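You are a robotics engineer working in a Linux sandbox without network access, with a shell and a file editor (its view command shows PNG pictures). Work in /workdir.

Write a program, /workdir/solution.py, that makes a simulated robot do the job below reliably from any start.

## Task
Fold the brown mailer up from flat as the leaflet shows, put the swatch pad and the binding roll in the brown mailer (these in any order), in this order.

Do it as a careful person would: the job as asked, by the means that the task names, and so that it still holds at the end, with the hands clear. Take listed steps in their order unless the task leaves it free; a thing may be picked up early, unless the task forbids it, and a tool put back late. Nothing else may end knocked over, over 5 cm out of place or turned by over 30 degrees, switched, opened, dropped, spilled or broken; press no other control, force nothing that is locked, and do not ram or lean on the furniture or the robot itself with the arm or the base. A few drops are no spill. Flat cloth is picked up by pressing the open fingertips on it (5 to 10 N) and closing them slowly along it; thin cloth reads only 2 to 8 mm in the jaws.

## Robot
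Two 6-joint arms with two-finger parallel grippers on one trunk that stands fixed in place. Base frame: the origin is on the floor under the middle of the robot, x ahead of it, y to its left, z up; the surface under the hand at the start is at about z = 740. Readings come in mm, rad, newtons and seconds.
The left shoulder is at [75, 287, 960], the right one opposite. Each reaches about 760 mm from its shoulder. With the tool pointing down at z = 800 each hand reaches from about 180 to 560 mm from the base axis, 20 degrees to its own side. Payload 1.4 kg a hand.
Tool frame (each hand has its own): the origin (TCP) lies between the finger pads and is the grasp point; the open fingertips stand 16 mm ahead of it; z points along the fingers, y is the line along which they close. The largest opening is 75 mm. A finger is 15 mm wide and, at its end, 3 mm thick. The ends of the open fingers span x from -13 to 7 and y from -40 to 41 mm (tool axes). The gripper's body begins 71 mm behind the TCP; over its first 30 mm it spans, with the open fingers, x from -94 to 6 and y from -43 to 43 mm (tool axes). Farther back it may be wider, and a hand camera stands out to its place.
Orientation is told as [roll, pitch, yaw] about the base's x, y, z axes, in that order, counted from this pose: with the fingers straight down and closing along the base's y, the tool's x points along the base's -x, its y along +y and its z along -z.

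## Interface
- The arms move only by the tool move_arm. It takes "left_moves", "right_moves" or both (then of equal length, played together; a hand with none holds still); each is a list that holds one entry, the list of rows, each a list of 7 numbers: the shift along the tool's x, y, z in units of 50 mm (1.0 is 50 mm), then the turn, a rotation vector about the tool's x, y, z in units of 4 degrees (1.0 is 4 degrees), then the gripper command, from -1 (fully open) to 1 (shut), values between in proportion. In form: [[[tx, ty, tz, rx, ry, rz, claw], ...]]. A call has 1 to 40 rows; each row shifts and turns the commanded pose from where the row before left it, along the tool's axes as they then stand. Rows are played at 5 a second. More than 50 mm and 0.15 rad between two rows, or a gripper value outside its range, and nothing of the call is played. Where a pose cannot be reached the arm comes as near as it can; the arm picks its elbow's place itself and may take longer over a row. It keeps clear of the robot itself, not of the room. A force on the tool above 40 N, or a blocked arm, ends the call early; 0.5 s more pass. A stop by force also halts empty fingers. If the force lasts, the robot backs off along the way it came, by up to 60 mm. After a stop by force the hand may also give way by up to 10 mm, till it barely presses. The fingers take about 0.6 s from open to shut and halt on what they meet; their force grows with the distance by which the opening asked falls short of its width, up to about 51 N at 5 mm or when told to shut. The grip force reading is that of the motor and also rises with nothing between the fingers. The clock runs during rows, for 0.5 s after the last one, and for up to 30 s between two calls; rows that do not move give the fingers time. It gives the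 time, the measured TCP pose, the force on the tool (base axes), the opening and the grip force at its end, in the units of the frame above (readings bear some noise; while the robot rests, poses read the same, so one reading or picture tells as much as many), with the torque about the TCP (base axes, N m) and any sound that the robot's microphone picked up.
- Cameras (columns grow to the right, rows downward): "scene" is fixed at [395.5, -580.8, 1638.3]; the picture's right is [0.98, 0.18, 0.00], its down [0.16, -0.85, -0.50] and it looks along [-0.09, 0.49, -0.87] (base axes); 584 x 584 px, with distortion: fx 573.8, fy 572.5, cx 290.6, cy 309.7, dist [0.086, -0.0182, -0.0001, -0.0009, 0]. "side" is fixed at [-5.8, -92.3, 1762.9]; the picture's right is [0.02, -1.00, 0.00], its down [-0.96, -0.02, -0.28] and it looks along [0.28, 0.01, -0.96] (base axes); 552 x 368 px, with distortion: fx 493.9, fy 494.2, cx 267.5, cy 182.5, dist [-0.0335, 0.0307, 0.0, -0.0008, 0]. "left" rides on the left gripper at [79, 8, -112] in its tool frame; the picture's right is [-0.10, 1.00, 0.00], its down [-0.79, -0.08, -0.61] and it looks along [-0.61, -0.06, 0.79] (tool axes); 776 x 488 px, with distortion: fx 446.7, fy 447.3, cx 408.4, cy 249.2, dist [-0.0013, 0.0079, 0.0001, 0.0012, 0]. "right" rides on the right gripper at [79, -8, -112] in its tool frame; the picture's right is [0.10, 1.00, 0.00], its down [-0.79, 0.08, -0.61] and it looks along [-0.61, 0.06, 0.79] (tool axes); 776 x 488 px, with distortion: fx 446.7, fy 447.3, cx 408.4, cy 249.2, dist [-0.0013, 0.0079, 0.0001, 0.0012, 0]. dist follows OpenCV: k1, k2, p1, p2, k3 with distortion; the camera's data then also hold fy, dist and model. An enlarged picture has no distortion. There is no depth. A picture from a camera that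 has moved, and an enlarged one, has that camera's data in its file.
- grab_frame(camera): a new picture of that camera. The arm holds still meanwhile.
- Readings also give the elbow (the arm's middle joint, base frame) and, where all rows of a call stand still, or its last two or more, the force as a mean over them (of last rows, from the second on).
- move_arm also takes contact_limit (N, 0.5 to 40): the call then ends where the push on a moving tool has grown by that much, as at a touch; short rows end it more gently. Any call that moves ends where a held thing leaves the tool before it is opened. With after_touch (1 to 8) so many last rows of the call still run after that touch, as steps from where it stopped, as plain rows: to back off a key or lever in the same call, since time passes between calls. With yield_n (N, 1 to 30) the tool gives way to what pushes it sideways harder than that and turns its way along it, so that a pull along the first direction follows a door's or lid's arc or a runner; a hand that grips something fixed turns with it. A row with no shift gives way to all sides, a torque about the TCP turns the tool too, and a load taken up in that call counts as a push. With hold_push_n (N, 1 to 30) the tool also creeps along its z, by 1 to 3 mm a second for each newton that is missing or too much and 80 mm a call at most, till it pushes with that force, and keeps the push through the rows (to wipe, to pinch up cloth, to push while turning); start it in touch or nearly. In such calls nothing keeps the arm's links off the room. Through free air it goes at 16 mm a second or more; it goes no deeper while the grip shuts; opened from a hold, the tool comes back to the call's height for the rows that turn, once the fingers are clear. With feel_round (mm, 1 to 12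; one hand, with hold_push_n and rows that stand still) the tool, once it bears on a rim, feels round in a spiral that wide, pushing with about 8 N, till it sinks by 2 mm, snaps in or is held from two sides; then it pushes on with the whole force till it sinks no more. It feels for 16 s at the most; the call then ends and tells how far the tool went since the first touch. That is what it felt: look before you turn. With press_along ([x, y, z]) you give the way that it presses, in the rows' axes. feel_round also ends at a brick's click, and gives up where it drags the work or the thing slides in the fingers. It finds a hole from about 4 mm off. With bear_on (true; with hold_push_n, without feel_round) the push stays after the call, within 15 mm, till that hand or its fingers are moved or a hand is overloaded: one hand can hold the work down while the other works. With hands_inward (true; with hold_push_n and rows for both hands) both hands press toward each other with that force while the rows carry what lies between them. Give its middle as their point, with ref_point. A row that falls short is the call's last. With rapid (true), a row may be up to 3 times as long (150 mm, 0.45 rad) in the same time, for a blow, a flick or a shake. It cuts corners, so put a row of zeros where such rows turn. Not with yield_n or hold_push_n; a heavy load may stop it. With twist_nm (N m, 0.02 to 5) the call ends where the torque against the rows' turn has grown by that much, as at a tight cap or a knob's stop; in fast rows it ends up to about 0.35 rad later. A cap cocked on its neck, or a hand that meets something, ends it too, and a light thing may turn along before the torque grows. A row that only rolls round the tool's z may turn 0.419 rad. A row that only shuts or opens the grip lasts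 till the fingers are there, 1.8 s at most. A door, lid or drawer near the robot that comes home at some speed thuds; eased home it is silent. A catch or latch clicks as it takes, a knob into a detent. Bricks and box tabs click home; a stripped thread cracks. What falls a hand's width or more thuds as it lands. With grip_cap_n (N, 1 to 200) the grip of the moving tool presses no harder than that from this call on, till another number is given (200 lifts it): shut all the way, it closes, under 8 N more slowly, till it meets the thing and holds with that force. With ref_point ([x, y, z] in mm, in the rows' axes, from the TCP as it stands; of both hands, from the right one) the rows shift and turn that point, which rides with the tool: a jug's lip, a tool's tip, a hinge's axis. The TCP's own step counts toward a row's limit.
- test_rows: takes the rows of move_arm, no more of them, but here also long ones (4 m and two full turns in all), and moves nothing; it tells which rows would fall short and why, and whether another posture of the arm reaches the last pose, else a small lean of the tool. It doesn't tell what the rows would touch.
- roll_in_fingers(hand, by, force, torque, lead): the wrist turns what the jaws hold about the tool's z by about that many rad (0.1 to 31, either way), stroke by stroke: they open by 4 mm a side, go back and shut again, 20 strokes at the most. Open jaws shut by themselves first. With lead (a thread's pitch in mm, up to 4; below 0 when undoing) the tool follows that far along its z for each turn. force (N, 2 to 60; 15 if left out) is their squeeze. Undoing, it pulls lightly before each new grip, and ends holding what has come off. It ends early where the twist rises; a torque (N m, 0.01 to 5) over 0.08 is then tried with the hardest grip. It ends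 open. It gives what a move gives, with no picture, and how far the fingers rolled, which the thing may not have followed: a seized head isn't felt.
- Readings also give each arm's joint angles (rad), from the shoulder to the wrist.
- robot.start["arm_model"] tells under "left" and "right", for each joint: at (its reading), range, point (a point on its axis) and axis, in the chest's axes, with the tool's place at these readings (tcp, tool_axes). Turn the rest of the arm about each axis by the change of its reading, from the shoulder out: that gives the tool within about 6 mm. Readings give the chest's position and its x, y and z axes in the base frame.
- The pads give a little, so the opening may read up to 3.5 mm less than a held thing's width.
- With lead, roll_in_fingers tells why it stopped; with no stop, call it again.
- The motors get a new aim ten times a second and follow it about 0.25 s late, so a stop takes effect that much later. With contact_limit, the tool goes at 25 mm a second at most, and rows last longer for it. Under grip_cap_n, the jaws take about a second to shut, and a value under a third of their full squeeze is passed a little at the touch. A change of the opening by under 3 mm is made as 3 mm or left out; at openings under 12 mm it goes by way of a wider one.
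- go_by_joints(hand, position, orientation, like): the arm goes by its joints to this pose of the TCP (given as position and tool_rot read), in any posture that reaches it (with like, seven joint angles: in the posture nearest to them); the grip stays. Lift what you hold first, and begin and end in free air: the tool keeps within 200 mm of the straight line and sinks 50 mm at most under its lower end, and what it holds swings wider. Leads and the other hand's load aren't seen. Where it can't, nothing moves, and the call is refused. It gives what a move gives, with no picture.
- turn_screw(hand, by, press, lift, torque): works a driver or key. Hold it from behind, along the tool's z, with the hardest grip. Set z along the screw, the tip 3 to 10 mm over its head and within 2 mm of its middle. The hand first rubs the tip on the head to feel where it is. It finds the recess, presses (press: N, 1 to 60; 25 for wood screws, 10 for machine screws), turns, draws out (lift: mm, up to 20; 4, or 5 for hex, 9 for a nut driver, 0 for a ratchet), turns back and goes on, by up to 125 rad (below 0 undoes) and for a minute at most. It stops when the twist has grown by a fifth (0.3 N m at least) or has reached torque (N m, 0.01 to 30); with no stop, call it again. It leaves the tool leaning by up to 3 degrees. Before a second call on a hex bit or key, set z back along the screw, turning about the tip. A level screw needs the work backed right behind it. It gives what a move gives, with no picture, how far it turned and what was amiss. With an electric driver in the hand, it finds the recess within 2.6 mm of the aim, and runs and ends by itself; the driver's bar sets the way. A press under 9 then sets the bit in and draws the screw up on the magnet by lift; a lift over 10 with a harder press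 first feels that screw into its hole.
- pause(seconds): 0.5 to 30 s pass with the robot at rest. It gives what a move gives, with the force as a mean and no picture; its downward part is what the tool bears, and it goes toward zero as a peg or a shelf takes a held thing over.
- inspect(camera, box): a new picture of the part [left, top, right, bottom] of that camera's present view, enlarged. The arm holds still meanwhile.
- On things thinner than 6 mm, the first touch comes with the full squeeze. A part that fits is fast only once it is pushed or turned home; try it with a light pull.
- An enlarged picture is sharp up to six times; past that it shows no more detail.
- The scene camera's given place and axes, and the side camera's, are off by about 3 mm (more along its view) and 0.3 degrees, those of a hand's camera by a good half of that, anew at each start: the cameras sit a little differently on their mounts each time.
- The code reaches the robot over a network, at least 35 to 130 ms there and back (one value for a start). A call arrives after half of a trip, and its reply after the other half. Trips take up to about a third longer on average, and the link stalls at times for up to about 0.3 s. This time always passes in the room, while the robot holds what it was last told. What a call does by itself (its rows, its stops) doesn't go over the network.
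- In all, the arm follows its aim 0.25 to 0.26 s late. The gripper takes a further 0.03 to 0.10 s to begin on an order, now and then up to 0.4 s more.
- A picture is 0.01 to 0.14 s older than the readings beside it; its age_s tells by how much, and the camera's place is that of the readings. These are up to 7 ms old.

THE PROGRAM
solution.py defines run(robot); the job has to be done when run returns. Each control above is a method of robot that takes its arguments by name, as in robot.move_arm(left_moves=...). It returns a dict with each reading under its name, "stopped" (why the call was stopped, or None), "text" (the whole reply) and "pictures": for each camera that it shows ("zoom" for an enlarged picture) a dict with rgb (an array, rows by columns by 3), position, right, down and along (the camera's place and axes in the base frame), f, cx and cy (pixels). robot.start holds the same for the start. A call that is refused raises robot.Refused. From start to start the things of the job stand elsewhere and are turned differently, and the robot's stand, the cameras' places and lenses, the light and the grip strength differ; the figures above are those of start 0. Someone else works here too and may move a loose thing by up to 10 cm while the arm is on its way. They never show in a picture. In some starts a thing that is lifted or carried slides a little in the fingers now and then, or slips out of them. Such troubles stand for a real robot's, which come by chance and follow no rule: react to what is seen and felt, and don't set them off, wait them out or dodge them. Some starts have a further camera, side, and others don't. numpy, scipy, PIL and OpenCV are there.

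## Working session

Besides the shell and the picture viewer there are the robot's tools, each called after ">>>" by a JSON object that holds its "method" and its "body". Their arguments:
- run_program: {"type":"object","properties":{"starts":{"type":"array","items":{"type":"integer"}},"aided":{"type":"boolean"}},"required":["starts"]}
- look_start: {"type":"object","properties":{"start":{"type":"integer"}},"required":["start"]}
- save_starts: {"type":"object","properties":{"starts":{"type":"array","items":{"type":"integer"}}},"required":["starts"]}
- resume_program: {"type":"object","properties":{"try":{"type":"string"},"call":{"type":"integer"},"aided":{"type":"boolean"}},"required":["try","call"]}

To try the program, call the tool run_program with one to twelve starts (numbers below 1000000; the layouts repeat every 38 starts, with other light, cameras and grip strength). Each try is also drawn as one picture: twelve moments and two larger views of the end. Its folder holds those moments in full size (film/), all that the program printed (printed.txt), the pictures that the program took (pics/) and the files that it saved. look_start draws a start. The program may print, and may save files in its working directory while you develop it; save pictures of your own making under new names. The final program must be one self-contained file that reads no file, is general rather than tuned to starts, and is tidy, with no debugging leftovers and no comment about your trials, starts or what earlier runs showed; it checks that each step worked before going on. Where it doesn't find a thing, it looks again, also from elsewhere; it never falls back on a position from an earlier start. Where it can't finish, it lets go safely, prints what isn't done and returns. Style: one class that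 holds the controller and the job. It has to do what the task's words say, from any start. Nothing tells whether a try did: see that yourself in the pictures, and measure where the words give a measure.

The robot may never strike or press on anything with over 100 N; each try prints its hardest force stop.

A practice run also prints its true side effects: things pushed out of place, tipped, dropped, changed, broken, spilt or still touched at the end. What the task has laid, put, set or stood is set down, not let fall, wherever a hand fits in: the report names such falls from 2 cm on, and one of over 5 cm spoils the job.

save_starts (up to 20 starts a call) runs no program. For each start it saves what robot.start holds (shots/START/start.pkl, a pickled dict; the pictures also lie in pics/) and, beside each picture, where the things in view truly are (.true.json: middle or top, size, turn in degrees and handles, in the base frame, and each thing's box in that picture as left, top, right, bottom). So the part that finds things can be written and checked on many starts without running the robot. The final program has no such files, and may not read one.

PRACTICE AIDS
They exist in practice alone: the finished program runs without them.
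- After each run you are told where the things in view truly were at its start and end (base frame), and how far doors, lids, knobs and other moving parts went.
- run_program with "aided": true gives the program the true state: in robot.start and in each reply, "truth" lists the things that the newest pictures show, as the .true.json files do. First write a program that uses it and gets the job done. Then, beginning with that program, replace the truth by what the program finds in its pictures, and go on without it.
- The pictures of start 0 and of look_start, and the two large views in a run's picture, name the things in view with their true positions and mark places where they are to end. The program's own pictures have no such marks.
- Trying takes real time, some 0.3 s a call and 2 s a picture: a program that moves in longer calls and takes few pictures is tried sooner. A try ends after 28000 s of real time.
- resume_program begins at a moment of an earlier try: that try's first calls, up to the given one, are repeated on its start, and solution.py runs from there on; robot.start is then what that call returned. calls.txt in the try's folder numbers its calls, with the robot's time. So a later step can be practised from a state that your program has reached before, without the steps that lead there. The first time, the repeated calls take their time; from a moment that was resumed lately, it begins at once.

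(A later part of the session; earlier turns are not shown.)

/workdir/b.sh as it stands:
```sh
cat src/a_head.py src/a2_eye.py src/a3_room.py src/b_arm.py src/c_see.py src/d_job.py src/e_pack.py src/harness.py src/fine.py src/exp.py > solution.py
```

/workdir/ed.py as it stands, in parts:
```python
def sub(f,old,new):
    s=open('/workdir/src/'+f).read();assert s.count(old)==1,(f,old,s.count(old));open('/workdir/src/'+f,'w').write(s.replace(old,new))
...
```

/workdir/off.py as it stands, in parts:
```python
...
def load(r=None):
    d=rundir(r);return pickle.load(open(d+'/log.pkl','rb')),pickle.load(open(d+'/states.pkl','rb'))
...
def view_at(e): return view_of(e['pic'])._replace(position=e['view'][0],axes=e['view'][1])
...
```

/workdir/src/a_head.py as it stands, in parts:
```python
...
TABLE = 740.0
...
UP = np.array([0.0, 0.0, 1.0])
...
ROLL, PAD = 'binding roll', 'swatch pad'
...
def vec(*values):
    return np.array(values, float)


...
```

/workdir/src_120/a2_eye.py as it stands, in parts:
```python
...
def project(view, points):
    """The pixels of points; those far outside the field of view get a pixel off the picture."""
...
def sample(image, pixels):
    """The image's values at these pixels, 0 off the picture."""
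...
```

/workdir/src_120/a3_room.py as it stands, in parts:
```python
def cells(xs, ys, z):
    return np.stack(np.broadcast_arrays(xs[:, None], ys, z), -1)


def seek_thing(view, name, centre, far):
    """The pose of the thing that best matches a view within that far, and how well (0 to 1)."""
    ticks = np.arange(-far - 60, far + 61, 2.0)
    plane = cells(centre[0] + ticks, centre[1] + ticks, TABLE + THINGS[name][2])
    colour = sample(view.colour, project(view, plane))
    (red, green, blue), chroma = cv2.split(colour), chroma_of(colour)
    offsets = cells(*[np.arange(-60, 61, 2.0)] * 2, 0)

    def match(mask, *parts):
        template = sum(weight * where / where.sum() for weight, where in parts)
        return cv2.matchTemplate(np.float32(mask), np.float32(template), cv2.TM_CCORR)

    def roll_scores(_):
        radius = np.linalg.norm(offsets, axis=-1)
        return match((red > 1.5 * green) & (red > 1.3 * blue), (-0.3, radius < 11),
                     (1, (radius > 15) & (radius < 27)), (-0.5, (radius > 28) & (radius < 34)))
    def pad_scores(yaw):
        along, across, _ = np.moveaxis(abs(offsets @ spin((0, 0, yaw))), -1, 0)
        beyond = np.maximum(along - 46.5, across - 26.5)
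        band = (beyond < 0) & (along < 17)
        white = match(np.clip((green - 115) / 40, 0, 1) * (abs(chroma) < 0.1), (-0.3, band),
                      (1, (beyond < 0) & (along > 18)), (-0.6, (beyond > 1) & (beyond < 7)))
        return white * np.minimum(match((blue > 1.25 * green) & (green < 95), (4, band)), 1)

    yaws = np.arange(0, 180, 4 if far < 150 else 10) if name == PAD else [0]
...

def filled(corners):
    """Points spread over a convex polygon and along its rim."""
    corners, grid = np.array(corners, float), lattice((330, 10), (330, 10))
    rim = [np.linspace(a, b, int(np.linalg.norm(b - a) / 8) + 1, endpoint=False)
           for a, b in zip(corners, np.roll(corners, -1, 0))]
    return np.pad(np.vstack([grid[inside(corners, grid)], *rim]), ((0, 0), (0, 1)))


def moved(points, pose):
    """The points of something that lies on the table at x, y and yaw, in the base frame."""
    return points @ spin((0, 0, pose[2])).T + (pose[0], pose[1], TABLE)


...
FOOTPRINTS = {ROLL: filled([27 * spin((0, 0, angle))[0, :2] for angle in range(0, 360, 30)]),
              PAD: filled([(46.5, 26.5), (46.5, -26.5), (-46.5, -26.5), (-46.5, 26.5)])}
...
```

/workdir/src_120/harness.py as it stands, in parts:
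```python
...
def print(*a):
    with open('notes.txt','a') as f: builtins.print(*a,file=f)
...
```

```bash
cd /workdir; awk '/== stage 16/,/== stage 17/' runs/123_start13/notes.txt | cut -c1-170 | head -48; echo ......; awk '/== stage 21/,/== stage 25/' runs/123_start31/notes.txt | cut -c1-200 | head -60; echo; awk '/== stage 19/,/== stage 22/' runs/123_start11/notes.txt | sed -E 's/ e\([^)]*\)//' | cut -c1-130 | grep -v -E "lift[0-9]"
```

```text
== stage 16 at 1008.7
[1021] hold: l(11,38,7) e(1,0,0) F(-6,5,27) g49/0 Li=97  
   saw66 roll [ 312 -228    0] 0.74 err[3 0 0] z756
   saw66  pad [ 520 -212  110] 0.81 err[-5 -1  3] z752
[1024] plan 18 [0, (0, 0, 21), array([ 540. , -262.4,   90. ])]: r(-86,281,171) e(-1,0,1) F(-2,1,0) g75/0   H(-7,4,27) 
   saw67  pad [ 610 -176  176] 0.10 err[85 35 69] z752
   saw68  pad [ 520 -214  110] 0.82 err[-5 -3  3] z752
[1038] plan 18 [0, (0, 0, 21), array([ 540. , -264.4,   90. ])]: r(-86,281,170) e(-1,1,0) F(4,-1,1) g75/0   
   saw69  pad [ 610 -168    0] 0.10 err[85 43 73] z752
   saw70  pad [ 520 -214  110] 0.83 err[-5 -3  3] z752
[1048] plan 18 [0, (0, 0, 21), array([ 540. , -264.4,   90. ])]: r(-86,279,171) e(-1,-1,1) F(-2,1,-1) g75/0   
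   saw71  pad [ 608 -188    0] 0.08 err[83 23 73] z752
   saw72  pad [ 520 -214  110] 0.83 err[-5 -3  3] z752
[1056] plan 18 [0, (0, 0, 21), array([ 540. , -264.4,   90. ])]: r(-87,278,171) e(-1,-2,1) F(4,-1,0) g75/0   
   saw73  pad [ 610 -168    0] 0.09 err[85 43 73] z752
   saw74  pad [ 522 -214  110] 0.81 err[-3 -3  3] z752
[1064] TROUBLE the hand does not get over the swatch pad: r(-86,283,170) e(-1,2,0) F(3,-1,0) g75/0   
   saw75 roll [ 312 -230    0] 0.78 err[ 3 -2  0] z756
   saw75  pad [ 520 -214  110] 0.82 err[-5 -3  3] z752
[1068] plan 18 [0, (0, 0, 21), array([ 540. , -264.4,   90. ])]: r(-87,280,169) e(-2,0,-1) F(0,-1,0) g75/0   
   saw76  pad [ 610 -168    0] 0.09 err[85 43 73] z752
   saw77  pad [ 522 -214  110] 0.82 err[-3 -3  3] z752
[1079] plan 18 [0, (0, 0, 21), array([ 542. , -264.4,   90. ])]: r(-86,279,170) e(-1,-1,0) F(3,-1,-1) g75/0  M[ 2 -3  0] 
   saw78  pad [ 610 -182    0] 0.07 err[85 29 73] z752
   saw79  pad [ 520 -214  110] 0.82 err[-5 -3  3] z752
[1088] plan 18 [0, (0, 0, 21), array([ 540. , -264.4,   90. ])]: r(-85,280,172) e(0,-1,2) F(2,-2,0) g75/0  M[ 2 -3  0] 
   saw80  pad [ 610 -168    0] 0.09 err[85 43 73] z752
   saw81  pad [ 520 -214  110] 0.82 err[-5 -3  3] z752
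[1098] plan 18 [0, (0, 0, 21), array([ 540. , -264.4,   90. ])]: r(-86,281,170) e(-1,1,0) F(2,-1,0) g75/0  M[ 2 -3  0] 
   saw82  pad [ 610 -170    0] 0.10 err[85 41 73] z752
   saw83  pad [ 520 -214  110] 0.81 err[-5 -3  3] z752
[1106] TROUBLE the hand does not get over the swatch pad: r(-85,280,169) e(0,0,-1) F(0,0,1) g75/0  M[ 2 -3  0] 
   saw84 roll [ 312 -230    0] 0.75 err[ 3 -2  0] z756
   saw84  pad [ 520 -214  110] 0.81 err[-5 -3  3] z752
[1110] plan 18 [0, (0, 0, 21), array([ 540. , -264.4,   90. ])]: r(-87,281,171) e(-2,1,1) F(0,0,1) g75/0  M[ 3 -3  0] 
   saw85  pad [ 610 -168    0] 0.08 err[85 43 73] z752
   saw86  pad [ 520 -214  110] 0.82 err[-5 -3  3] z752
[1123] plan 18 [0, (0, 0, 21), array([ 540. , -264.4,   90. ])]: r(-86,281,170) e(-1,1,0) F(2,-1,0) g75/0  M[ 3 -3  0] 
   saw87  pad [ 610 -168    0] 0.08 err[85 43 73] z752
   saw88  pad [ 520 -214  110] 0.82 err[-5 -3  3] z752
[1132] plan 18 [0, (0, 0, 21), array([ 540. , -264.4,   90. ])]: r(-86,280,170) e(-1,0,0) F(0,0,0) g75/0  M[ 3 -3  0] 
   saw89  pad [ 610 -182    0] 0.10 err[85 29 73] z752
   saw90  pad [ 520 -214  110] 0.82 err[-5 -3  3] z752
[1141] plan 18 [0, (0, 0, 21), array([ 540. , -264.4,   90. ])]: r(-83,279,169) e(2,-1,-1) F(3,-2,0) g75/0  M[ 3 -3  0] 
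   saw91  pad [ 608 -190    0] 0.08 err[83 21 73] z752
   saw92  pad [ 522 -214  110] 0.82 err[-3 -3  3] z752
[1151] TROUBLE the hand does not get over the swatch pad: r(-84,280,169) e(1,-1,-1) F(4,-1,0) g75/0  M[ 3 -3  0] 
   saw93 roll [ 312 -230    0] 0.78 err[ 3 -2  0] z756
......
== stage 21 at 1077.7
[1083] look68 n233 a0.96 : l(-72,219,145) e(-3,1,-5) F(0,0,-1) g50/0   
[1085] look69 n204 a0.97 : r(-71,217,151) e(-1,-1,1) F(4,0,0) g0/44   
== stage 22 at 1085.4
[1085] plan 147 [29, (90, 0, 21), array([412.7, 114.8,  87.7])]: r(-71,217,151) e(-1,-1,1) F(4,0,0) g0/44   
   saw70 roll [ 236 -230    0] 0.74 err[ 0 -4  0] z756
[1096] at: r(-257,244,10) e(-1,0,0) F(1,-1,-1) g75/0   
[1099] grip: r(-258,244,10) e(-2,0,0) F(1,0,0) g52/22   
[1105] over: r(-10,-53,96) e(-2,0,1) F(4,-2,0) g52/22   
[1114] down -0: r(-10,-55,12) e(-2,-2,6) F(-2,2,6) g52/22 back=89  
   saw71 roll [409 123   0] 0.80 err[4 3 0] z759
== stage 23 at 1118.0
[1118] plan 50 [21, (0, 0, 21), array([436.5,  36.1, 102.7])]: r(-18,-27,103) e(-3,-2,-2) F(3,-2,1) g67/0  M[-6  1 -1] 
   saw72  pad [ 354 -254   20] 0.85 err[-2 -1  1] z752
[1130] at: r(-146,297,7) e(-1,0,1) F(-1,0,2) g74/0  M[-6  1 -1] 
[1133] grip: r(-145,297,7) e(-1,0,1) F(0,0,0) g53/22  M[-6  1 -1] 
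[1140] over: r(-5,28,92) e(-2,-1,1) F(-5,2,0) g53/22  M[-6  1 -1] 
[1148] down 7: r(14,19,15) e(17,-11,13) F(2,-1,6) g53/22 back=85 lid=-18 M[-3  2 -1] UP4 
[1151] TROUBLE a move ended early (right hand out of reach, approached as far as the arm can): r(24,14,24) e(0,0,0) F(-2,1,2) g64/0 back=88 lid=-7  UP14 
   saw73 roll [  80 -462    0] 0.00 err[-354 -580    0] z759
   saw73  pad [ 278 -318   70] 0.01 err[-177 -356  -32] z755
   saw74 roll [  80 -462    0] 0.00 err[-354 -580    0] z759
   saw74  pad [ 278 -320   90] 0.33 err[-177 -358  -12] z755
   saw75 roll [436 122   0] 0.74 err[2 4 0] z759
   saw75  pad [454  36 100] 0.77 err[-1 -2 -2] z755
== stage 24 at 1167.6
   saw76 roll [436 122   0] 0.72 err[2 4 0] z759
   saw76  pad [454  36 104] 0.74 err[ 0 -2  2] z755
== stage 25 at 1172.2

== stage 19 at 1479.5
[1480] look100 n202 a0.99 Ro:0/0: r(-72,218,148) F(1,-1,1) g75/0   
[1484] look101 n51 a0.97 : r(-7,190,100) F(-2,1,0) g75/0   
[1495] rim -2.8: r(-18,190,6) F(-1,10,11) g75/0   
[1496] rim -1.9: r(-18,188,7) F(-5,12,12) g75/0   
[1498] rim -0.8: r(-18,188,7) F(0,8,10) g75/0   
[1510] held: r(-15,168,54) F(-2,6,2) g75/0   
[1512] free: r(-10,216,60) F(0,-1,1) g75/0 Ri=-1 Rt=4 Ro=0  
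[1521] under -2.4: r(-11,189,25) F(-3,8,14) g75/0   
[1526] up: r(-10,75,105) F(-3,2,0) g75/0   
[1537] look102 n188 a0.99 Ro:-2/0: r(-72,221,150) F(-3,2,0) g75/0   
[1537] TROUBLE the crease of the right outer panel does not stay folded: r(-72,221,150) F(-3,2,0) g75/0   
[1546] look103 n211 a0.96 : l(-63,216,151) F(-1,-1,0) g50/0   
[1555] hold: l(12,37,9) F(-4,-4,16) g50/0  M[ 3 -1  0] 
[1556] hold: l(11,37,7) F(-4,1,26) g50/0  M[ 3 -1  0] 
[1557] look104 n186 a0.99 Ro:-2/0: r(-73,221,149) F(-4,2,-1) g75/0   
[1561] look105 n46 a0.97 : r(-9,189,98) F(2,-2,0) g75/0   
[1571] rim -2.5: r(-17,191,6) F(-3,12,11) g75/1   
[1573] rim -1.7: r(-17,190,7) F(-1,10,9) g75/0   
[1585] held: r(-14,164,54) F(-1,4,1) g75/0 Rt=34 Ro=2  
[1587] free: r(-12,216,59) F(3,0,0) g75/0 Ri=0 Rt=14 Ro=0  
[1596] under -2.4: r(-12,184,27) F(-3,3,1) g75/0   
[1601] up: r(-11,79,103) F(-3,3,1) g75/0 Ri=4 Rt=21 Ro=81  
[1611] look106 n156 a0.98 Ro:45/82: r(-71,219,149) F(-3,2,0) g75/0 Ri=1 Rt=16  
== stage 20 at 1611.4
[1614] look107 n155 a0.98 : r(-71,219,148) F(-1,2,0) g75/0   
[1620] 160,64: r(-9,163,62) F(-2,1,0) g13/0 Ro=47  
[1622] 128,82: r(-13,131,80) F(-3,2,0) g13/0 Ro=71  
[1624] 101,89: r(-12,101,91) F(-1,3,0) g13/0 Rt=18 Ro=89  
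[1625] 86,85: r(-11,86,84) F(-1,3,2) g13/0 Ri=10 Rt=35 Ro=90  
[1626] 76,77: r(-11,77,76) F(-2,3,3) g13/0 Ri=11 Rt=55  
[1628] 93,75: r(-9,95,73) F(4,-3,2) g13/0 Rt=74 Ro=74  
[1629] 107,68: r(-10,115,63) F(1,0,2) g13/0 Rt=95 Ro=50  
[1630] 119,58: r(-11,131,54) F(2,-1,2) g13/0 Rt=105 Ro=31  
[1631] 129,47: r(-11,139,44) F(1,-1,2) g13/0 Rt=112 Ro=18  
[1637] held: r(-11,140,44) F(1,0,2) g13/0 Ri=9  
[1638] 145,62: r(-11,152,59) F(2,-3,-1) g13/0 Ri=2 Rt=72 Ro=34  
[1640] 175,70: r(-11,181,67) F(2,-1,0) g13/0 Rt=65  
[1644] 150,66: r(-10,172,40) F(-2,1,2) g66/0   
[1645] 122,74: r(-10,142,50) F(0,1,1) g63/0 Rt=69 Ro=53  
[1647] 104,77: r(-10,121,57) F(-1,1,0) g57/0 Rt=71 Ro=64  
[1648] 86,76: r(-11,100,61) F(-1,1,0) g50/0 Rt=76 Ro=72  
[1650] 68,70: r(-11,84,59) F(0,3,-1) g44/1 Rt=73 Ro=90  
[1651] 67,59: r(-12,84,50) F(-1,2,1) g44/0 Ri=4 Rt=94 Ro=89  
[1652] 69,43: r(-12,86,39) F(-2,3,5) g35/2 Ri=24 Rt=100 Ro=90  
[1654] 73,30: r(-10,87,31) F(-3,3,4) g32/1 Ri=41  
[1655] 85,23: r(-8,93,27) F(0,-3,7) g22/4 Ri=59  
[1659] pinch: r(-10,92,26) F(-3,5,12) g18/41 Ri=82 Rt=83  
[1666] TROUBLE a move ended early (stopped in row 1 (left hand): the force on the tool passed its limit at 40 N (the readings are 
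[1680] look108 n163 a0.81 : l(-58,214,151) F(0,1,0) g50/0 Ri=106 Rt=70 M[-3  1  0] 
[1688] hold: l(4,39,8) F(2,-2,14) g50/0   
[1690] hold: l(2,40,8) F(0,-1,20) g50/0   
[1690] look109 n142 a0.95 : r(-67,219,147) F(5,-3,0) g22/0   
[1695] 150,66: r(-10,169,42) F(-1,0,1) g66/0   
[1698] 122,74: r(-9,138,53) F(-1,0,0) g63/0   
[1699] 104,77: r(-10,117,60) F(-1,1,0) g57/0   
[1700] 86,76: r(-11,94,64) F(-1,1,-1) g50/0   
[1702] 68,70: r(-11,85,59) F(-2,4,2) g44/1   
[1703] 67,59: r(-11,86,49) F(-1,3,1) g44/1 Ri=61 Rt=66 Ro=87  
[1705] 69,43: r(-11,87,37) F(-3,3,1) g37/1 Ri=63 Rt=70  
[1706] 73,30: r(-10,88,31) F(2,-2,2) g33/0 Ri=69 Rt=77 Ro=89  
[1707] 85,23: r(-8,94,24) F(2,-3,0) g22/0 Ri=77 Rt=86  
[1712] pinch: r(-14,97,16) F(2,0,4) g8/51 Ri=111 Rt=69  
[1717] regrip: r(-13,98,16) F(0,0,0) g9/24   
[1718] slide26: r(-18,99,9) F(-2,2,26) g9/26 Ri=101 Rt=80  
[1733] press14: r(-9,93,61) F(0,0,16) g0/40 Ri=86 Rt=94  
[1735] press22: r(-12,93,57) F(-3,2,24) g0/40   
[1739] look110 n158 a0.95 : r(-70,217,150) F(1,-2,0) g0/40 front=89  
== stage 21 at 1739.4
[1745] TROUBLE a move ended early (stopped in row 10 (left hand): the force on the tool passed its limit at 40 N (the readings are
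[1753] look111 n216 a0.98 : l(-71,191,152) F(0,1,1) g50/0   
[1764] slid: l(11,37,9) F(2,4,10) g51/0  M[12  5  4] 
[1765] slid: l(10,35,9) F(0,5,10) g51/0  M[11  2  4] 
[1766] slid: l(11,35,8) F(-1,5,14) g51/1  M[11  2  4] 
[1768] hold: l(12,35,9) F(-4,1,24) g51/1  M[11  2  4] 
[1770] slid: l(7,33,8) F(-4,1,16) g50/0  M[7 2 1] 
[1772] slid: l(12,34,8) F(-3,-1,8) g50/0  M[12  2  1] 
[1773] slid: l(13,34,8) F(-5,1,9) g50/0  M[12  2  1] 
[1778] look112 n210 a0.96 : l(-75,216,151) F(-1,-1,0) g50/0  M[ 3 -2  0] 
[1781] look113 n210 a0.99 : r(-74,217,153) F(-2,1,0) g0/39  M[1 2 0] 
== stage 22 at 1781.0
```

```bash
cd /workdir; cat > t98.py <<'E'
import sys,pickle,numpy as np,cv2
from off import *
L=pickle.load(open(f'runs/{sys.argv[1]}/log.pkl','rb'))
ims=[]
for i in map(int,sys.argv[2:]):
    ims.append(cv2.resize(L[i]['pic']['rgb'],None,fx=.7,fy=.7)); print(i,L[i]['view'][0],L[i]['pose'])
cv2.imwrite('v/a.png',np.hstack(ims)[...,::-1])
E
python3 t98.py 123_start13 66 67
```

```text
66 [ 400.2 -237.7 1062.3] [430.5  67.6   8.9]
67 [ 554.5 -282.4  964.3] [430.5  67.6   8.9]
```

View /workdir/v/a.png

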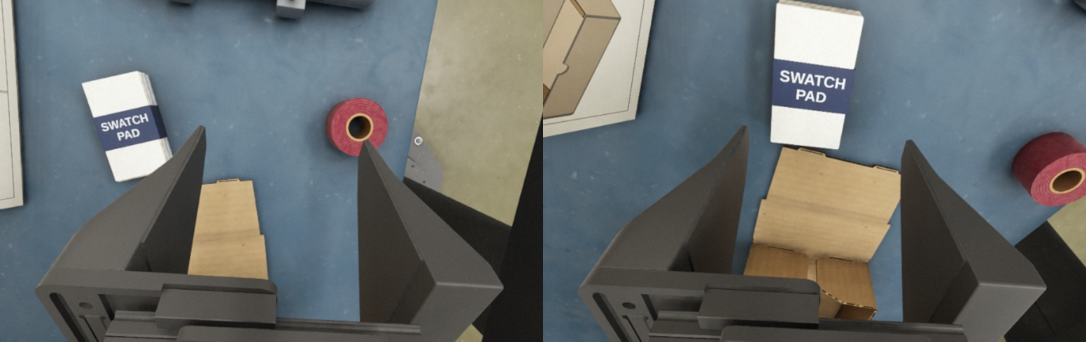

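```bash
cd /workdir; cat off.py; sed -n 1,75p src/a2_eye.py; cat > t99.py <<'E'
from off import *
L=load('123_13');e=L[67]
v=view_at(e)
print(seek_thing(v,PAD,vec(520,-212,110),120))
ticks=np.arange(-180,181,2.0)
plane=cells(520+ticks,-212+ticks,TABLE+25)
colour=sample(v.colour,project(v,plane));print(colour[90,90],colour[90,105],colour[80,105])
cv2.imwrite('v/a.png',cv2.resize(np.uint8(np.clip(colour,0,255))[...,::-1],None,fx=3,fy=3))
E
python3 t99.py
```

```text
import sys,pickle,glob,time
src=''.join(open('src/'+f).read() for f in('a_head.py','a2_eye.py','a3_room.py','b_arm.py','c_see.py','d_job.py','e_pack.py'));exec(src)
from mont import mont
from PIL import Image
np.set_printoptions(precision=1,suppress=True,linewidth=200)
h=open('src/harness.py').read();exec(h[h.index('def plain'):h.index('class Spy')])
def rundir(r=None):
    R=str(r).split('_')
    return glob.glob(f'runs/{int(R[0]):03d}_'+('start'+R[1] if R[1:] else '*'))[0] if r else sorted(glob.glob('runs/*'))[-1]
def load(r=None):
    d=rundir(r);return pickle.load(open(d+'/log.pkl','rb')),pickle.load(open(d+'/states.pkl','rb'))
def job(state):
    j=MailerJob.__new__(MailerJob);j.__dict__.update(unplain(plain(state)));return j
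def shot_of(e): return e['posture'],view_of(e['pic'])._replace(position=e['mount'][0],axes=e['mount'][1])
def view_at(e): return view_of(e['pic'])._replace(position=e['view'][0],axes=e['view'][1])
def draw(img,view,pose,angles,col=(0,255,0),all_=False):
    img=np.ascontiguousarray(img)
    if all_:
        T,S=placed(pose,angles);P=np.einsum('nij,nj->ni',T[EDGE_PANEL],EDGE_POINT+UP*1.4)+S[EDGE_PANEL]
    else:
        ch,fl=outline(view,pose,angles);P=carried(pose,angles,ch,fl)
    for p in project(view,P):
        if abs(p).max()<3000: cv2.circle(img,(int(p[0]*8),int(p[1]*8)),10,col,-1,cv2.LINE_AA,3)
    return img
def show(ims,n=3,w=520,tags=None):
    ims=[cv2.resize(m,(w,int(w*m.shape[0]/m.shape[1])),interpolation=cv2.INTER_AREA) for m in ims]
    Image.fromarray(mont(ims,n,None,tags or [str(i) for i in range(len(ims))])).save('v/a.png')
def card_edges():
    """Points along every panel's rim: the panel's number, the flat point, the outward normal."""
    found = []
    for number, panel in enumerate(PANELS.values()):
        for a, b in zip(panel.corners, np.roll(panel.corners, -1, 0)):
            length = np.linalg.norm(b - a)
            normal = vec(a[1] - b[1], b[0] - a[0]) / length
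            normal *= np.sign(normal @ (a - panel.corners.mean(0)))
            for along in np.arange(3, length - 2, 5):
                found.append((number, *(a + (b - a) * along / length), CARD / 2, *normal, 0))
    found = np.array(found)
    return found[:, 0].astype(int), found[:, 1:4], found[:, 4:]


EDGE_PANEL, EDGE_POINT, EDGE_NORMAL = card_edges()


@lru_cache(64)
def stacked(angle_items):
    return [np.array(part) for part in zip(*fold(dict(angle_items)).values())]


def placed(pose, angles):
    """All panels' turns and shifts in the base frame, for a mailer at x, y and yaw."""
    turns, shifts = stacked(tuple(angles.items()))
    yaw = spin((0, 0, pose[2]))
    return yaw @ turns, shifts @ yaw.T + (pose[0], pose[1], TABLE)


def chroma_of(colour):
    return (colour[..., 0] - colour[..., 2]) / (colour[..., 0] + colour[..., 2] + 10)


def balanced(colour):
    """The picture with brightness and colour cast set by its bluest and its brownest part."""
    few = colour[::4, ::4]
    (red, green, blue), chroma = cv2.split(few), chroma_of(few) * (few[..., 1] > 40)
    gains = [usual / np.median(few[tint > 0.78 * np.percentile(tint, 98)], 0)
             for usual, tint in ((TABLE_COLOUR, -chroma * (green > 1.1 * red) * (blue < 1.5 * green)),
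                                 (CARD_COLOUR, chroma * (green > 0.68 * red) * (green < red)))
             if np.percentile(tint, 98) > 0.08]
    return colour * np.float32(np.mean(gains or [1], 0))


def view_of(picture):
    """A picture with its camera, and with what in it has the colour of card or of the table."""
    colour = balanced(cv2.GaussianBlur(picture['rgb'].astype(np.float32), (0, 0), 0.8))
    (red, green, blue), chroma = cv2.split(colour), chroma_of(colour)
    card = (chroma > 0.1) & (green > 0.62 * red) & (green < 0.94 * red)
    table = (chroma < -0.09) & (green > 0.62 * blue)
    return View(vec(*picture['position']),
                np.array([picture['right'], picture['down'], picture['along']], float),
                vec(picture['f'], picture.get('fy', picture['f'])),
                vec(picture['cx'], picture['cy']), picture.get('dist', np.zeros(5)),
                colour, card.astype(np.float32), table.astype(np.float32))


def project(view, points):
    """The pixels of points; those far outside the field of view get a pixel off the picture."""
    local = (points - view.position) @ view.axes.T
    flat = local[..., :2] / np.maximum(local[..., 2:], 1)
    x, y = flat[..., 0], flat[..., 1]
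    k1, k2, p1, p2, k3 = view.dist
    r2 = np.minimum(x * x + y * y, 2)
    bulge = 1 + r2 * (k1 + r2 * (k2 + r2 * k3))
    bent = np.stack([x * bulge + 2 * p1 * x * y + p2 * (r2 + 2 * x * x),
                     y * bulge + 2 * p2 * x * y + p1 * (r2 + 2 * y * y)], -1)
    return np.where(r2[..., None] < 2, bent, flat) * view.focal + view.centre


def sample(image, pixels):
    """The image's values at these pixels, 0 off the picture."""
    spots = np.clip(pixels, -9, 9999).astype(np.float32).reshape(-1, 2)
    padded = np.resize(spots, (len(spots) // 1000 + 1, 1000, 2))
    values = cv2.remap(image, padded, None, cv2.INTER_LINEAR)Traceback (most recent call last):
  File "/workdir/t99.py", line 2, in <module>
    L=load('123_13');e=L[67]
                       ~^^^^
IndexError: tuple index out of range
```

View /workdir/v/a.png

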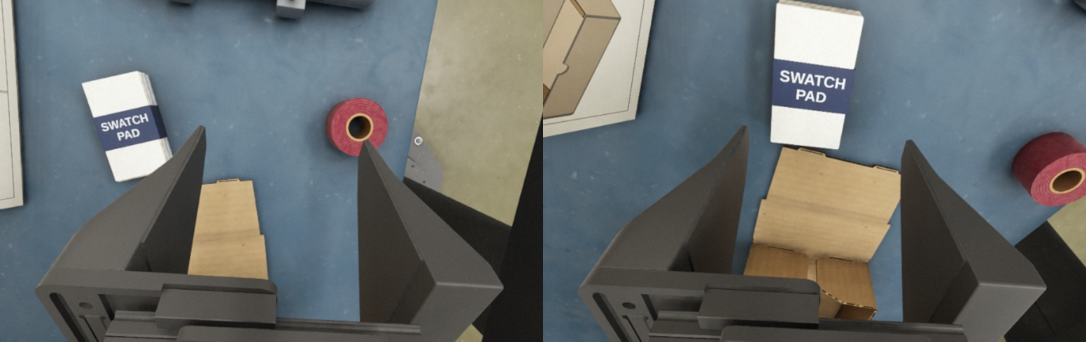

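```bash
cd /workdir; sed -i "s/L=load('123_13');/L,S=load('123_13');/" t99.py; python3 t99.py
```

```text
(array([ 610., -176.,  176.]), np.float32(0.099165246))
[ 96.7 115.8 182.3] [302.9 324.  374.9] [300.7 321.2 372.7]
```

```bash
cd /workdir; cat > t100.py <<'E'
from off import *
import off
def variant(name,white_f,band_f):
    s=open('src/a3_room.py').read();s=s[s.index('def seek_thing'):s.index('def filled')]
    s=s.replace("np.clip((green - 115) / 40, 0, 1) * (abs(chroma) < 0.1)",white_f).replace("(blue > 1.25 * green) & (green < 95)",band_f).replace('def seek_thing','def f')
    g=dict(vars(off));exec(s,g);return g['f']
V={'old':variant('',"np.clip((green - 115) / 40, 0, 1) * (abs(chroma) < 0.1)","(blue > 1.25 * green) & (green < 95)"),
   'new':variant('',"np.clip((green - 115) / 40, 0, 1) * (chroma < 0.1) * ((chroma > -0.1) | (green > 190))","(blue > 1.25 * green) & (green < 95)"),
   'n2':variant('',"np.clip((green - 115) / 40, 0, 1) * (chroma < 0.1) * ((chroma > -0.1) | (green > 190))","(blue > 1.3 * green) & (green < 125) & (green < 1.3*red)")}
R=[]
for d in sorted(glob.glob('runs/1[12]*/log.pkl')):
    L=pickle.load(open(d,'rb'));n=0
    for i,e in enumerate(L):
        if e['cam']!='right' or 'creases' in e or PAD not in e['T'] or i<22: continue
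        t=e['T'][PAD];v=view_at(e);c=vec(*t['centre'])
        p=project(v,moved(FOOTPRINTS[PAD],vec(c[0],c[1],t.get('yaw',0)))+25*UP)
        if (p<0).any() or (p>(776,400)).any(): continue
        n+=1
        if n>12: break
        r=[]
        for k,f in V.items():
            q,s=f(v,PAD,c,60);r.append(s*(1 if np.linalg.norm((q-c)[:2])<28 else -1))
        R.append(r)
        if np.ptp(r)>0.1: print(d[5:-8],i,np.round(np.array(r)*100))
R=np.array(R);print(len(R),[(k,(R[:,i]>0.6).sum(),(R[:,i]>0.4).sum(),(R[:,i]<-0.3).sum()) for i,k in enumerate(V)])
E
time python3 t100.py
```

```text
114_start0 22 [ 9.  9. 78.]
114_start31 24 [-23. -23.   1.]
115_start0 22 [ 9.  9. 79.]
115_start31 24 [-22. -22.   1.]
120_start0 22 [ 8.  8. 79.]
120_start28 24 [-69. -69.  58.]
120_start31 24 [-22. -22.   1.]
120_start5 25 [-17. -17.  11.]
120_start5 73 [ 43. -43.  51.]
123_start0 22 [ 8.  8. 78.]
123_start11 87 [15. 15. 69.]
123_start11 88 [48. 82. 82.]
123_start11 92 [22. 20. 85.]
123_start11 95 [-32. -32.  36.]
123_start11 114 [ 31. -27.  78.]
123_start11 117 [-32. -33. -11.]
123_start13 67 [-1. 22. 87.]
123_start13 69 [-2. 27. 86.]
123_start13 71 [-2. 28. 86.]
123_start13 73 [-2. 29. 86.]
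123_start28 24 [-69. -69.  57.]
123_start31 24 [-22. -22.  -0.]
123_start5 25 [-14. -14.   9.]
91 [('old', np.int64(49), np.int64(63), np.int64(7)), ('new', np.int64(50), np.int64(62), np.int64(8)), ('n2', np.int64(61), np.int64(76), np.int64(3))]
real	3m31.967s
user	3m21.495s
sys	0m9.452s
```

```bash
cd /workdir; ls runs/123_start31 runs/123_start31/film; cat > e1.py <<'E'
from ed import *
sub('a3_room.py',"""        white = match(np.clip((green - 115) / 40, 0, 1) * (abs(chroma) < 0.1), (-0.3, band),
                      (1, (beyond < 0) & (along > 18)), (-0.6, (beyond > 1) & (beyond < 7)))
        return white * np.minimum(match((blue > 1.25 * green) & (green < 95), (4, band)), 1)
""","""        ends = match(white, (1, (beyond < 0) & (along > 18)), (-0.3, band),
                     (-0.6, (beyond > 1) & (beyond < 7)))
        return ends * np.minimum(match(navy, (4, band)), 1)
""")
sub('a3_room.py',"""    offsets = cells(*[np.arange(-60, 61, 2.0)] * 2, 0)
""","""    white = np.clip((green - 115) / 40, 0, 1) * (chroma < 0.1) * ((chroma > -0.1) | (green > 190))
    navy = (blue > 1.3 * green) & (green < 125) & (green < 1.3 * red)
    offsets = cells(*[np.arange(-60, 61, 2.0)] * 2, 0)
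""")
E
python3 e1.py; python3 t98.py 123_start31 71 76; cat t95.py | head -40; cat dry.py
```

```text
runs/123_start31:
calls.txt
film
film.png
log.pkl
notes.txt
pics
printed.txt
solution.py
states.pkl

runs/123_start31/film:
00_0s.png
01_69s.png
02_95s.png
03_148s.png
04_212s.png
05_304s.png
06_376s.png
07_522s.png
08_728s.png
09_945s.png
10_1051s.png
11_1172s.png
71 [410.3 -41.6 916.5] [432.4  68.   12.7]
76 [ 457.1 -210.7 1012. ] [432.4  68.   12.7]
import sys;A=sys.argv;sys.argv=['x']
exec(open('dry.py').read().split("if __name__")[0])
j=Dry(30,(400,100,9));POSES=[vec(389,127,8),vec(417,60,9),vec(430,225,13),vec(410,130,6),vec(385,170,11)]
def ev(step,ang,g):
    ik=min(j.room('left',[step],p) for p in POSES)
    j.pose=POSES[0];P=j.target('left',step);C,rr,m=spheres(j,'left',P,g);L=(C-(*j.pose[:2],740))@spin((0,0,j.pose[2]))
    door=(np.linalg.norm(np.maximum(vec(572,395)-C[:,:2],0),axis=1)+np.minimum((vec(572,395)-C[:,:2]).max(1),0)-rr).min()
    t,_=geo.tree({'B':ang});far=np.r_[geo.spheres_c(g)[:,2]<-40,[True]*5]
    d=t.query(L)[0]-rr
    return dict(ik=ik,door=door,card=d[far].min(),k=np.flatnonzero(far)[d[far].argmin()],table=(L[:,2]-rr).min())
def under(T,angle,out=0,above=0,U=198):
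    yaw,roll,twist=blend(angle,T);turn,shift=fold({'back':angle})['back']
    return Step(turn@(U-out/2,142+out,0)+shift+above*UP,tool(yaw,roll)@spin((0,0,twist)),JAWS,0,(5.5,JAWS/2,-24),12)
def behind(T,angle,out=0):
    *turn,u,v=blend(angle,T);turn=tool(*turn)
    return Step(touch(['back','lid','left wing'],{'back':angle},(u,v),turn)+(0,out,0),turn,0)
def f(d): return ' '.join(f'{k}{v:.0f}' for k,v in d.items())
if __name__=='__main__':
  for T in ([(10,38,68,10),(35,32,76,25),(50,28,75,38),(70,20,68,52)],[(10,55,68,10),(35,44,76,25),(50,34,75,38),(70,20,68,52)],[(10,62,68,8),(35,50,76,22),(50,38,75,36),(70,22,68,52)]):
    print(T)
    for a,o,ab in((10,48,10),(10,20,0),(10,0,0),(22,0,0),(35,0,0),(50,0,0),(55,55,0),(60,0,0)):
        s=under(T,a,o,ab);R=fold({'back':a})['back'][0].T@s.turn;print(' ',a,o,f(ev(s,a,75)),'dir',(100*R[:,2]).round(),'x',(100*R[:,0]).round())
  for T in ([(45,35,52,0,200,108),(70,25,45,0,200,108),(90,10,30,5,190,102)],[(45,50,52,0,190,108),(70,32,45,0,195,108),(90,10,30,5,190,102)],[(45,35,52,0,175,108),(70,25,45,0,190,108),(90,10,30,5,190,102)]):
    print(T)
    for a,o in((38,56),(45,56),(45,30),(45,0),(52,56),(58,0),(70,0),(75,62)): print(' ',a,o,f(ev(behind(T,a,o),a+(8 if a<55 else 0),0)))
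import sys,pickle,inspect
src=''.join(open('src/'+f).read() for f in('a_head.py','a2_eye.py','a3_room.py','b_arm.py','c_see.py','d_job.py','e_pack.py'));exec(src)
import geo
np.set_printoptions(precision=0,suppress=True,linewidth=200)
SHORT={'front':'F','back':'B','lid':'lid','tuck':'tk'}
for s in HANDS:
    for n,k in(('outer','O'),('top','T'),('inner','I'),('front ear','fe'),('back ear','be'),('wing','w')): SHORT[f'{s} {n}']=s[0].upper()+k
def frames():
    f=sys._getframe(1)
    while f: yield type('F',(),{'function':f.f_code.co_name});f=f.f_back
class Fake:
    def __init__(s,start):
        s.start=start;s.P={h:(vec(*start[h+'_position']),Rotation.from_euler('xyz',start[h+'_tool_rot']).as_matrix()@FINGERS_DOWN) for h in HANDS};s.g={h:75 for h in HANDS};s.t=0
    def rep(s):
        r={'stopped':None,'clock':s.t,'text':''}
        for h in HANDS: r.update({h+'_position':s.P[h][0],h+'_tool_rot':Rotation.from_matrix(s.P[h][1]@FINGERS_DOWN).as_euler('xyz'),h+'_grip_width':max(s.g[h],9),h+'_finger_force':10,h+'_wrist_force':(0,0,0)})
        return r
    def move_arm(s,**k):
        for h in HANDS:
            for r in k.get(h+'_moves',[[]])[0]:
                assert np.linalg.norm(r[:3])<=1 and np.linalg.norm(r[3:6])*4<=8.59
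                p,R=s.P[h];s.P[h]=p+R@r[:3]*50,R@spin(vec(*r[3:6])*4);s.g[h]=(1-r[6])*37.5
        s.t+=.7+.2*max(len(v[0]) for n,v in k.items() if 'moves' in n);return s.rep()
    def pause(s,seconds): s.t+=seconds;return s.rep()
class Dry(MailerJob):
    def __init__(s,k,pose):
        super().__init__(Fake(pickle.load(open(f'shots/{k}/start.pkl','rb'))));s.pose=vec(*pose);s.rec=[];s.free=False
    def true_pose(s,h): return s.aim[h] if h in s.aim else super().true_pose(h)
    def look(s,hand,*a,**k):
        s.rec[-1]['look']=hand;s.angles['front']=min(s.angles.get('front',0),80)
    def width(s,h): return max(s.opening[h]+10*(sys._getframe(1).f_code.co_name=='feel_for_rim')+13*(sys._getframe(1).f_code.co_name=='crease_wall' and s.opening[h]<43),9)
    def find_things(s,*a): pass
    def clear_way(s,*a): pass
    def press_side(s,*a): super().press_side(*a);s.clicks+=2
    def hold(s,*a,**k): s.free=False;super().hold(*a,**k)
    def near_home(s): return True
    def land(s,*a): super().land(*a);return 0
    def persist(s,st): s.clicks=0;st()
    def bend(s,*a): s.touch_up(*a)
    def touch_up(s,hand,action,c,least,hold=None):
        s.angles.setdefault(c,0)
        if hold: s.hold(OTHER[hand],hold)
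        s.review(hand,c);action(hand,c);s.review(hand,c)
    def swing(s,h,st):
        s.free=True;r=super().swing(h,st);s.free=False;return r
    def row(s,h,*a):
        r=super().row(h,*a);fn=[f.function for f in frames() if f.function not in('row','swing','straight','move','travel','<listcomp>','<dictcomp>','<lambda>','<module>')][:2] or ['-']
        s.rec.append(dict(h=h,P={x:s.aim[x] for x in HANDS},g=dict(s.opening),an=dict(s.angles),free=s.free,fn=fn[0]+'<'+fn[-1],pose=s.pose.copy()));return r
def spheres(j,h,P,g):
    q,m=j.inverse(h,*P);_,_,pts,ax=j.forward(h,q);S=geo.spheres_c(g);J4,el=pts[3],pts[2]
    return np.vstack([P[0]+S[:,:3]@P[1].T,pts[4]+25*ax[4],J4,(2*J4+el)/3,(J4+2*el)/3,el]),np.r_[S[:,3],geo.ARM_R],m
def check(j,tray=None,verbose=True,lim=dict(ik=12,slab=15,hands=15,card=12,board=20,tray=10,wall=20)):
    worst={}
    for r in j.rec:
        h=r['h'];C,rr,m=spheres(j,h,r['P'][h],r['g'][h]);o='left' if h=='right' else 'right';C2,r2,_=spheres(j,o,r['P'][o],r['g'][o])
        box=lambda lo,hi:(np.linalg.norm(np.maximum(np.maximum(vec(*lo)-C,C-vec(*hi)),0),axis=1)-rr).min()
        v=dict(ik=m,slab=(lambda H:np.maximum(H[:,0]-CHEST_FRONT,H[:,2]-CHEST_TOP).min())(r['P'][h][0]+HAND_HULL@r['P'][h][1].T),hands=(np.linalg.norm(C[:,None]-C2,axis=2)-rr[:,None]-r2).min())
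        if r['free']:
            L=(C-(r['pose'][0],r['pose'][1],740))@spin((0,0,r['pose'][2]));t,_=geo.tree({SHORT[k]:a for k,a in r['an'].items()});v['card']=min((t.query(L)[0]-rr).min(),(L[:,2]-rr).min())
        if tray is not None:
            d=np.stack([((tray[0]+195+.5*(C[:,2]-740))-C[:,0])*.894,C[:,1]-tray[1]-340,C[:,2]-1010],1);v['board']=(np.where((d>0).any(1),np.linalg.norm(np.maximum(d,0),axis=1),d.max(1))-rr).min()
            v['tray']=box((tray[0]-140,tray[1]-135,740),(tray[0]+125,tray[1]+118,795));v['wall']=(tray[0]+411-C[:,0]-rr).min();v['door']=min(box((tray[0]+283,tray[1]+780,0),(2000,2000,2000)),box((tray[0]+240,tray[1]+895,985),(2000,tray[1]+1030,1020)))
        for k,x in v.items():
            if x<lim.get(k,20): key=(r['fn'],h[0],k);worst[key]=min(worst.get(key,(99,'')),(x,str(((r['P'][h][0]+16*r['P'][h][1][:,2]-(r['pose'][0],r['pose'][1],740))@spin((0,0,r['pose'][2]))).round().astype(int).tolist()).replace(' ','')+'FM'[not r['free']]))
    return worst
if __name__=='__main__':
    for pose in eval(sys.argv[1]):
        j=Dry(30,pose)
        try:
            for h in HANDS: j.park(h)
            j.rec=[]
            for st in j.stages()[2:18]: st()
        except Trouble as e: print(e,j.rec[-1]['fn'])
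        print(pose,round(j.robot.t),'; '.join(f'{a} {b} {c} {v[0]:.0f} {v[1]}' for (a,b,c),v in check(j).items()))
```

View /workdir/v/a.png

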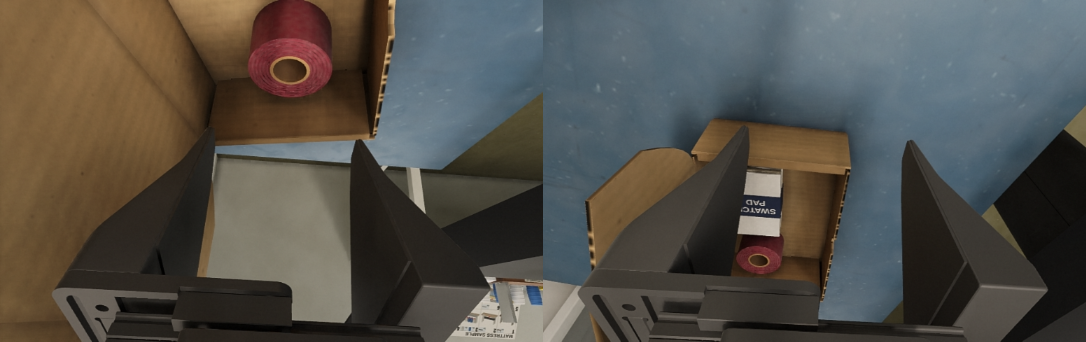

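View /workdir/runs/123_start31/film/11_1172s.png

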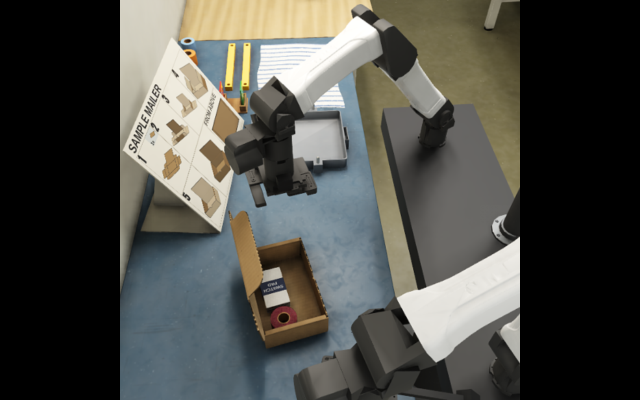

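```bash
cd /workdir; tail -25 runs/123_start31/calls.txt | cut -c1-220; cat geo.py | head -60; for r in runs/1[012]*; do grep -H -A3 "== stage 2[23]" $r/notes.txt 2>/dev/null| grep plan | cut -c1-110; done | tail -30
```

```text
629 1139.5 s move_arm
630 1140.9 s move_arm
631 1141.9 s move_arm
632 1142.7 s move_arm
633 1143.4 s move_arm
634 1144.2 s move_arm
635 1145.0 s move_arm
636 1145.8 s move_arm
637 1146.5 s move_arm
638 1147.3 s move_arm
639 1148.1 s move_arm
640 1149.9 s move_arm
641 1151.1 s move_arm
642 1152.7 s move_arm
643 1154.1 s move_arm
644 1155.7 s move_arm
645 1159.5 s move_arm
646 1159.6 s grab_frame
647 1163.2 s move_arm
648 1163.3 s grab_frame
649 1167.6 s move_arm
650 1167.6 s grab_frame
651 1169.8 s move_arm
652 1169.9 s grab_frame
653 1172.2 s move_arm
import numpy as np, cv2, pickle
from scipy.spatial import cKDTree
from scipy.spatial.transform import Rotation as Rot
np.set_printoptions(precision=1,suppress=True,linewidth=200)
A=lambda *a: np.array(a,float)
Z=A(0,0,1);R0=np.diag([-1.,1.,-1.]);MIR=np.diag([1.,-1,1]);rad=np.radians
def rv(v): return cv2.Rodrigues(np.asarray(v,float))[0]
def Rx(d): return rv([rad(d),0,0])
def Ry(d): return rv([0,rad(d),0])
def Rz(d): return rv([0,0,rad(d)])
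def tool(yaw,roll=0,lean=0): return Rz(yaw)@Rx(-roll)@Ry(-lean)@R0
LO=A(-2.58,-1.53,.035,-1.535,.035,-2.059);HI=A(3.0,2.05,3.05,1.535,3.1,2.059)
def ik(side,p,R):
    """p (n,3), R (n,3,3) -> q (n,6), margin (n,), arm points (n,4,3)"""
    W=p-R@A(43.8,0,166.4)-A(60,300*side,960);az=np.arctan2(W[:,1],W[:,0]);e=np.stack([np.cos(az),np.sin(az),0*az],1);t=np.stack([-e[:,1],e[:,0],0*az],1)
    a=R[:,:,2];q5=np.arcsin(np.clip((a*t).sum(1),-1,1));phi=np.arctan2(-a[:,2],(a*e).sum(1))
    f=e*np.cos(phi)[:,None]-Z*np.sin(phi)[:,None];up=np.cross(f,t)
    q6=np.arctan2(-(R[:,:,1]*up).sum(1),-(R[:,:,0]*up).sum(1))
    J4=W-74*f;r=(J4*e).sum(1)-20;z=J4[:,2];D=np.hypot(r,z);L1,L2=264,252.2
    g=np.arccos(np.clip((D*D-L1*L1-L2*L2)/(2*L1*L2),-1,1));q3=g+0.2408
    q2=np.arctan2(r,z)-np.arctan2(L2*np.sin(g),L1+L2*np.cos(g));q4=phi-q2-q3+np.pi/2
    q=np.stack([-az,q2,q3,q4,q5+np.pi/2,q6],1)
    m=np.minimum(np.minimum(q-LO,HI-q).min(1)*200,L1+L2-D)
    o=A(60,300*side,960);el=e*(20+L1*np.sin(q2))[:,None]+Z*(L1*np.cos(q2))[:,None]
    return q,m,np.stack([W+25*up,J4,(2*J4+el)/3,(J4+2*el)/3,el],1)+o
ARM_R=A(45,42,38,38,48)
def spheres(w):
    S=[]
    for s,r in ((2,1.6),(9,2.2),(18,3),(30,4.5),(44,7),(60,10)):
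        for x in np.linspace(6-r,-6-s+1.4*r,3+int(s>15)+int(s>40)):
            S+=[(x,k*(w/2+r),16-s,r) for k in(1,-1)]
    S+=[(x,k*(w/2+11),16-77,12) for x in(-80,-55,-30,-4) for k in(1,-1)]
    S+=[(x,y,16-90,13) for x in(-81,-56,-30,-4) for y in(-35,-12,12,35)]
    S+=[(-80,0,16-113,19)]+[(-44,0,16-s,30) for s in(115,145,180)]+[(86,0,16-140,24)]+[(x,0,16-142,12) for x in(0,25,50)]
    return np.array(S)
def panels():
    P={'base':(None,None,None,[(-64,-103.3),(64,-103.3),(64,103.3),(-64,103.3)]),
       'F':('base',(-64,0),(0,1),[(-122,-101.4),(-64,-101.4),(-64,101.4),(-122,101.4)]),
       'B':('base',(64,0),(0,-1),[(64,-101.4),(122,-101.4),(122,101.4),(64,101.4)]),
       'lid':('B',(122,0),(0,-1),[(122,-93),(247,-93),(247,93),(122,93)]),
       'tk':('lid',(247,0),(0,-1),[(247,-88),(278,-88),(295.5,-77),(299,-65),(299,65),(295.5,77),(278,88),(247,88)])}
    for s,n in((1,'L'),(-1,'R')):
        def add(k,par,v,poly): P[n+k]=(par,(0,s*v),(s,0),[(a,s*b) for a,b in poly])
        ear=[(67,100),(120,100),(117.7,135),(104,161),(70,161),(67,157)]
        add('fe','F',100,[(-a,b) for a,b in ear]);add('be','B',100,ear)
        add('w','lid',92,[(126,92),(129,104),(138,117),(155,129.5),(178,142),(223,142),(240,92)])
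        add('O','base',103.3,[(-65.4,103.3),(65.4,103.3),(65.4,161.3),(-65.4,161.3)])
        add('T',n+'O',161.3,[(-65.4,161.3),(65.4,161.3),(62,168),(-62,168)])
        add('I',n+'T',168,[(-62,168),(62,168),(58.7,225),(-58.7,225)])
    return P
PAN=panels()
def fold(ang):
    T={}
    for n,(par,h,ax,_) in PAN.items():
        if par is None: T[n]=np.eye(3),np.zeros(3);continue
        R=rv(A(*ax,0)*rad(ang.get(n,0)));c=A(*h,1.4);Rp,tp=T[par];T[n]=Rp@R,tp+Rp@(c-R@c)
    return T
def inside(poly,P):
    a=np.array(poly,float);b=np.roll(a,-1,0);c=(b-a)[:,0]*(P[...,None,1]-a[:,1])-(b-a)[:,1]*(P[...,None,0]-a[:,0])
    return (c>=0).all(-1)|(c<=0).all(-1)
runs/123_start11/notes.txt-[1781] plan 127 [29, (105, 0, 21), array([404.2, 156. ,  56.6])]: r(-74,217,153) e(
runs/123_start11/notes.txt-[1848] plan 54 [29, (0, 0, 21), array([425. ,  84.7,  11.6])]: r(-25,-25,103) e(2,-
runs/123_start13/notes.txt-[1306] plan 70 [36, (-45, 0, 21), array([423.6, 110. ,  38.3])]: r(-68,220,148) e(1
runs/123_start13/notes.txt-[1337] plan 67 [21, (0, 0, 21), array([434.3,  36.8,   8.3])]: r(-32,-24,94) e(-2,3
runs/123_start31/notes.txt-[1085] plan 147 [29, (90, 0, 21), array([412.7, 114.8,  87.7])]: r(-71,217,151) e(-
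runs/123_start31/notes.txt-[1118] plan 50 [21, (0, 0, 21), array([436.5,  36.1, 102.7])]: r(-18,-27,103) e(-3,
```

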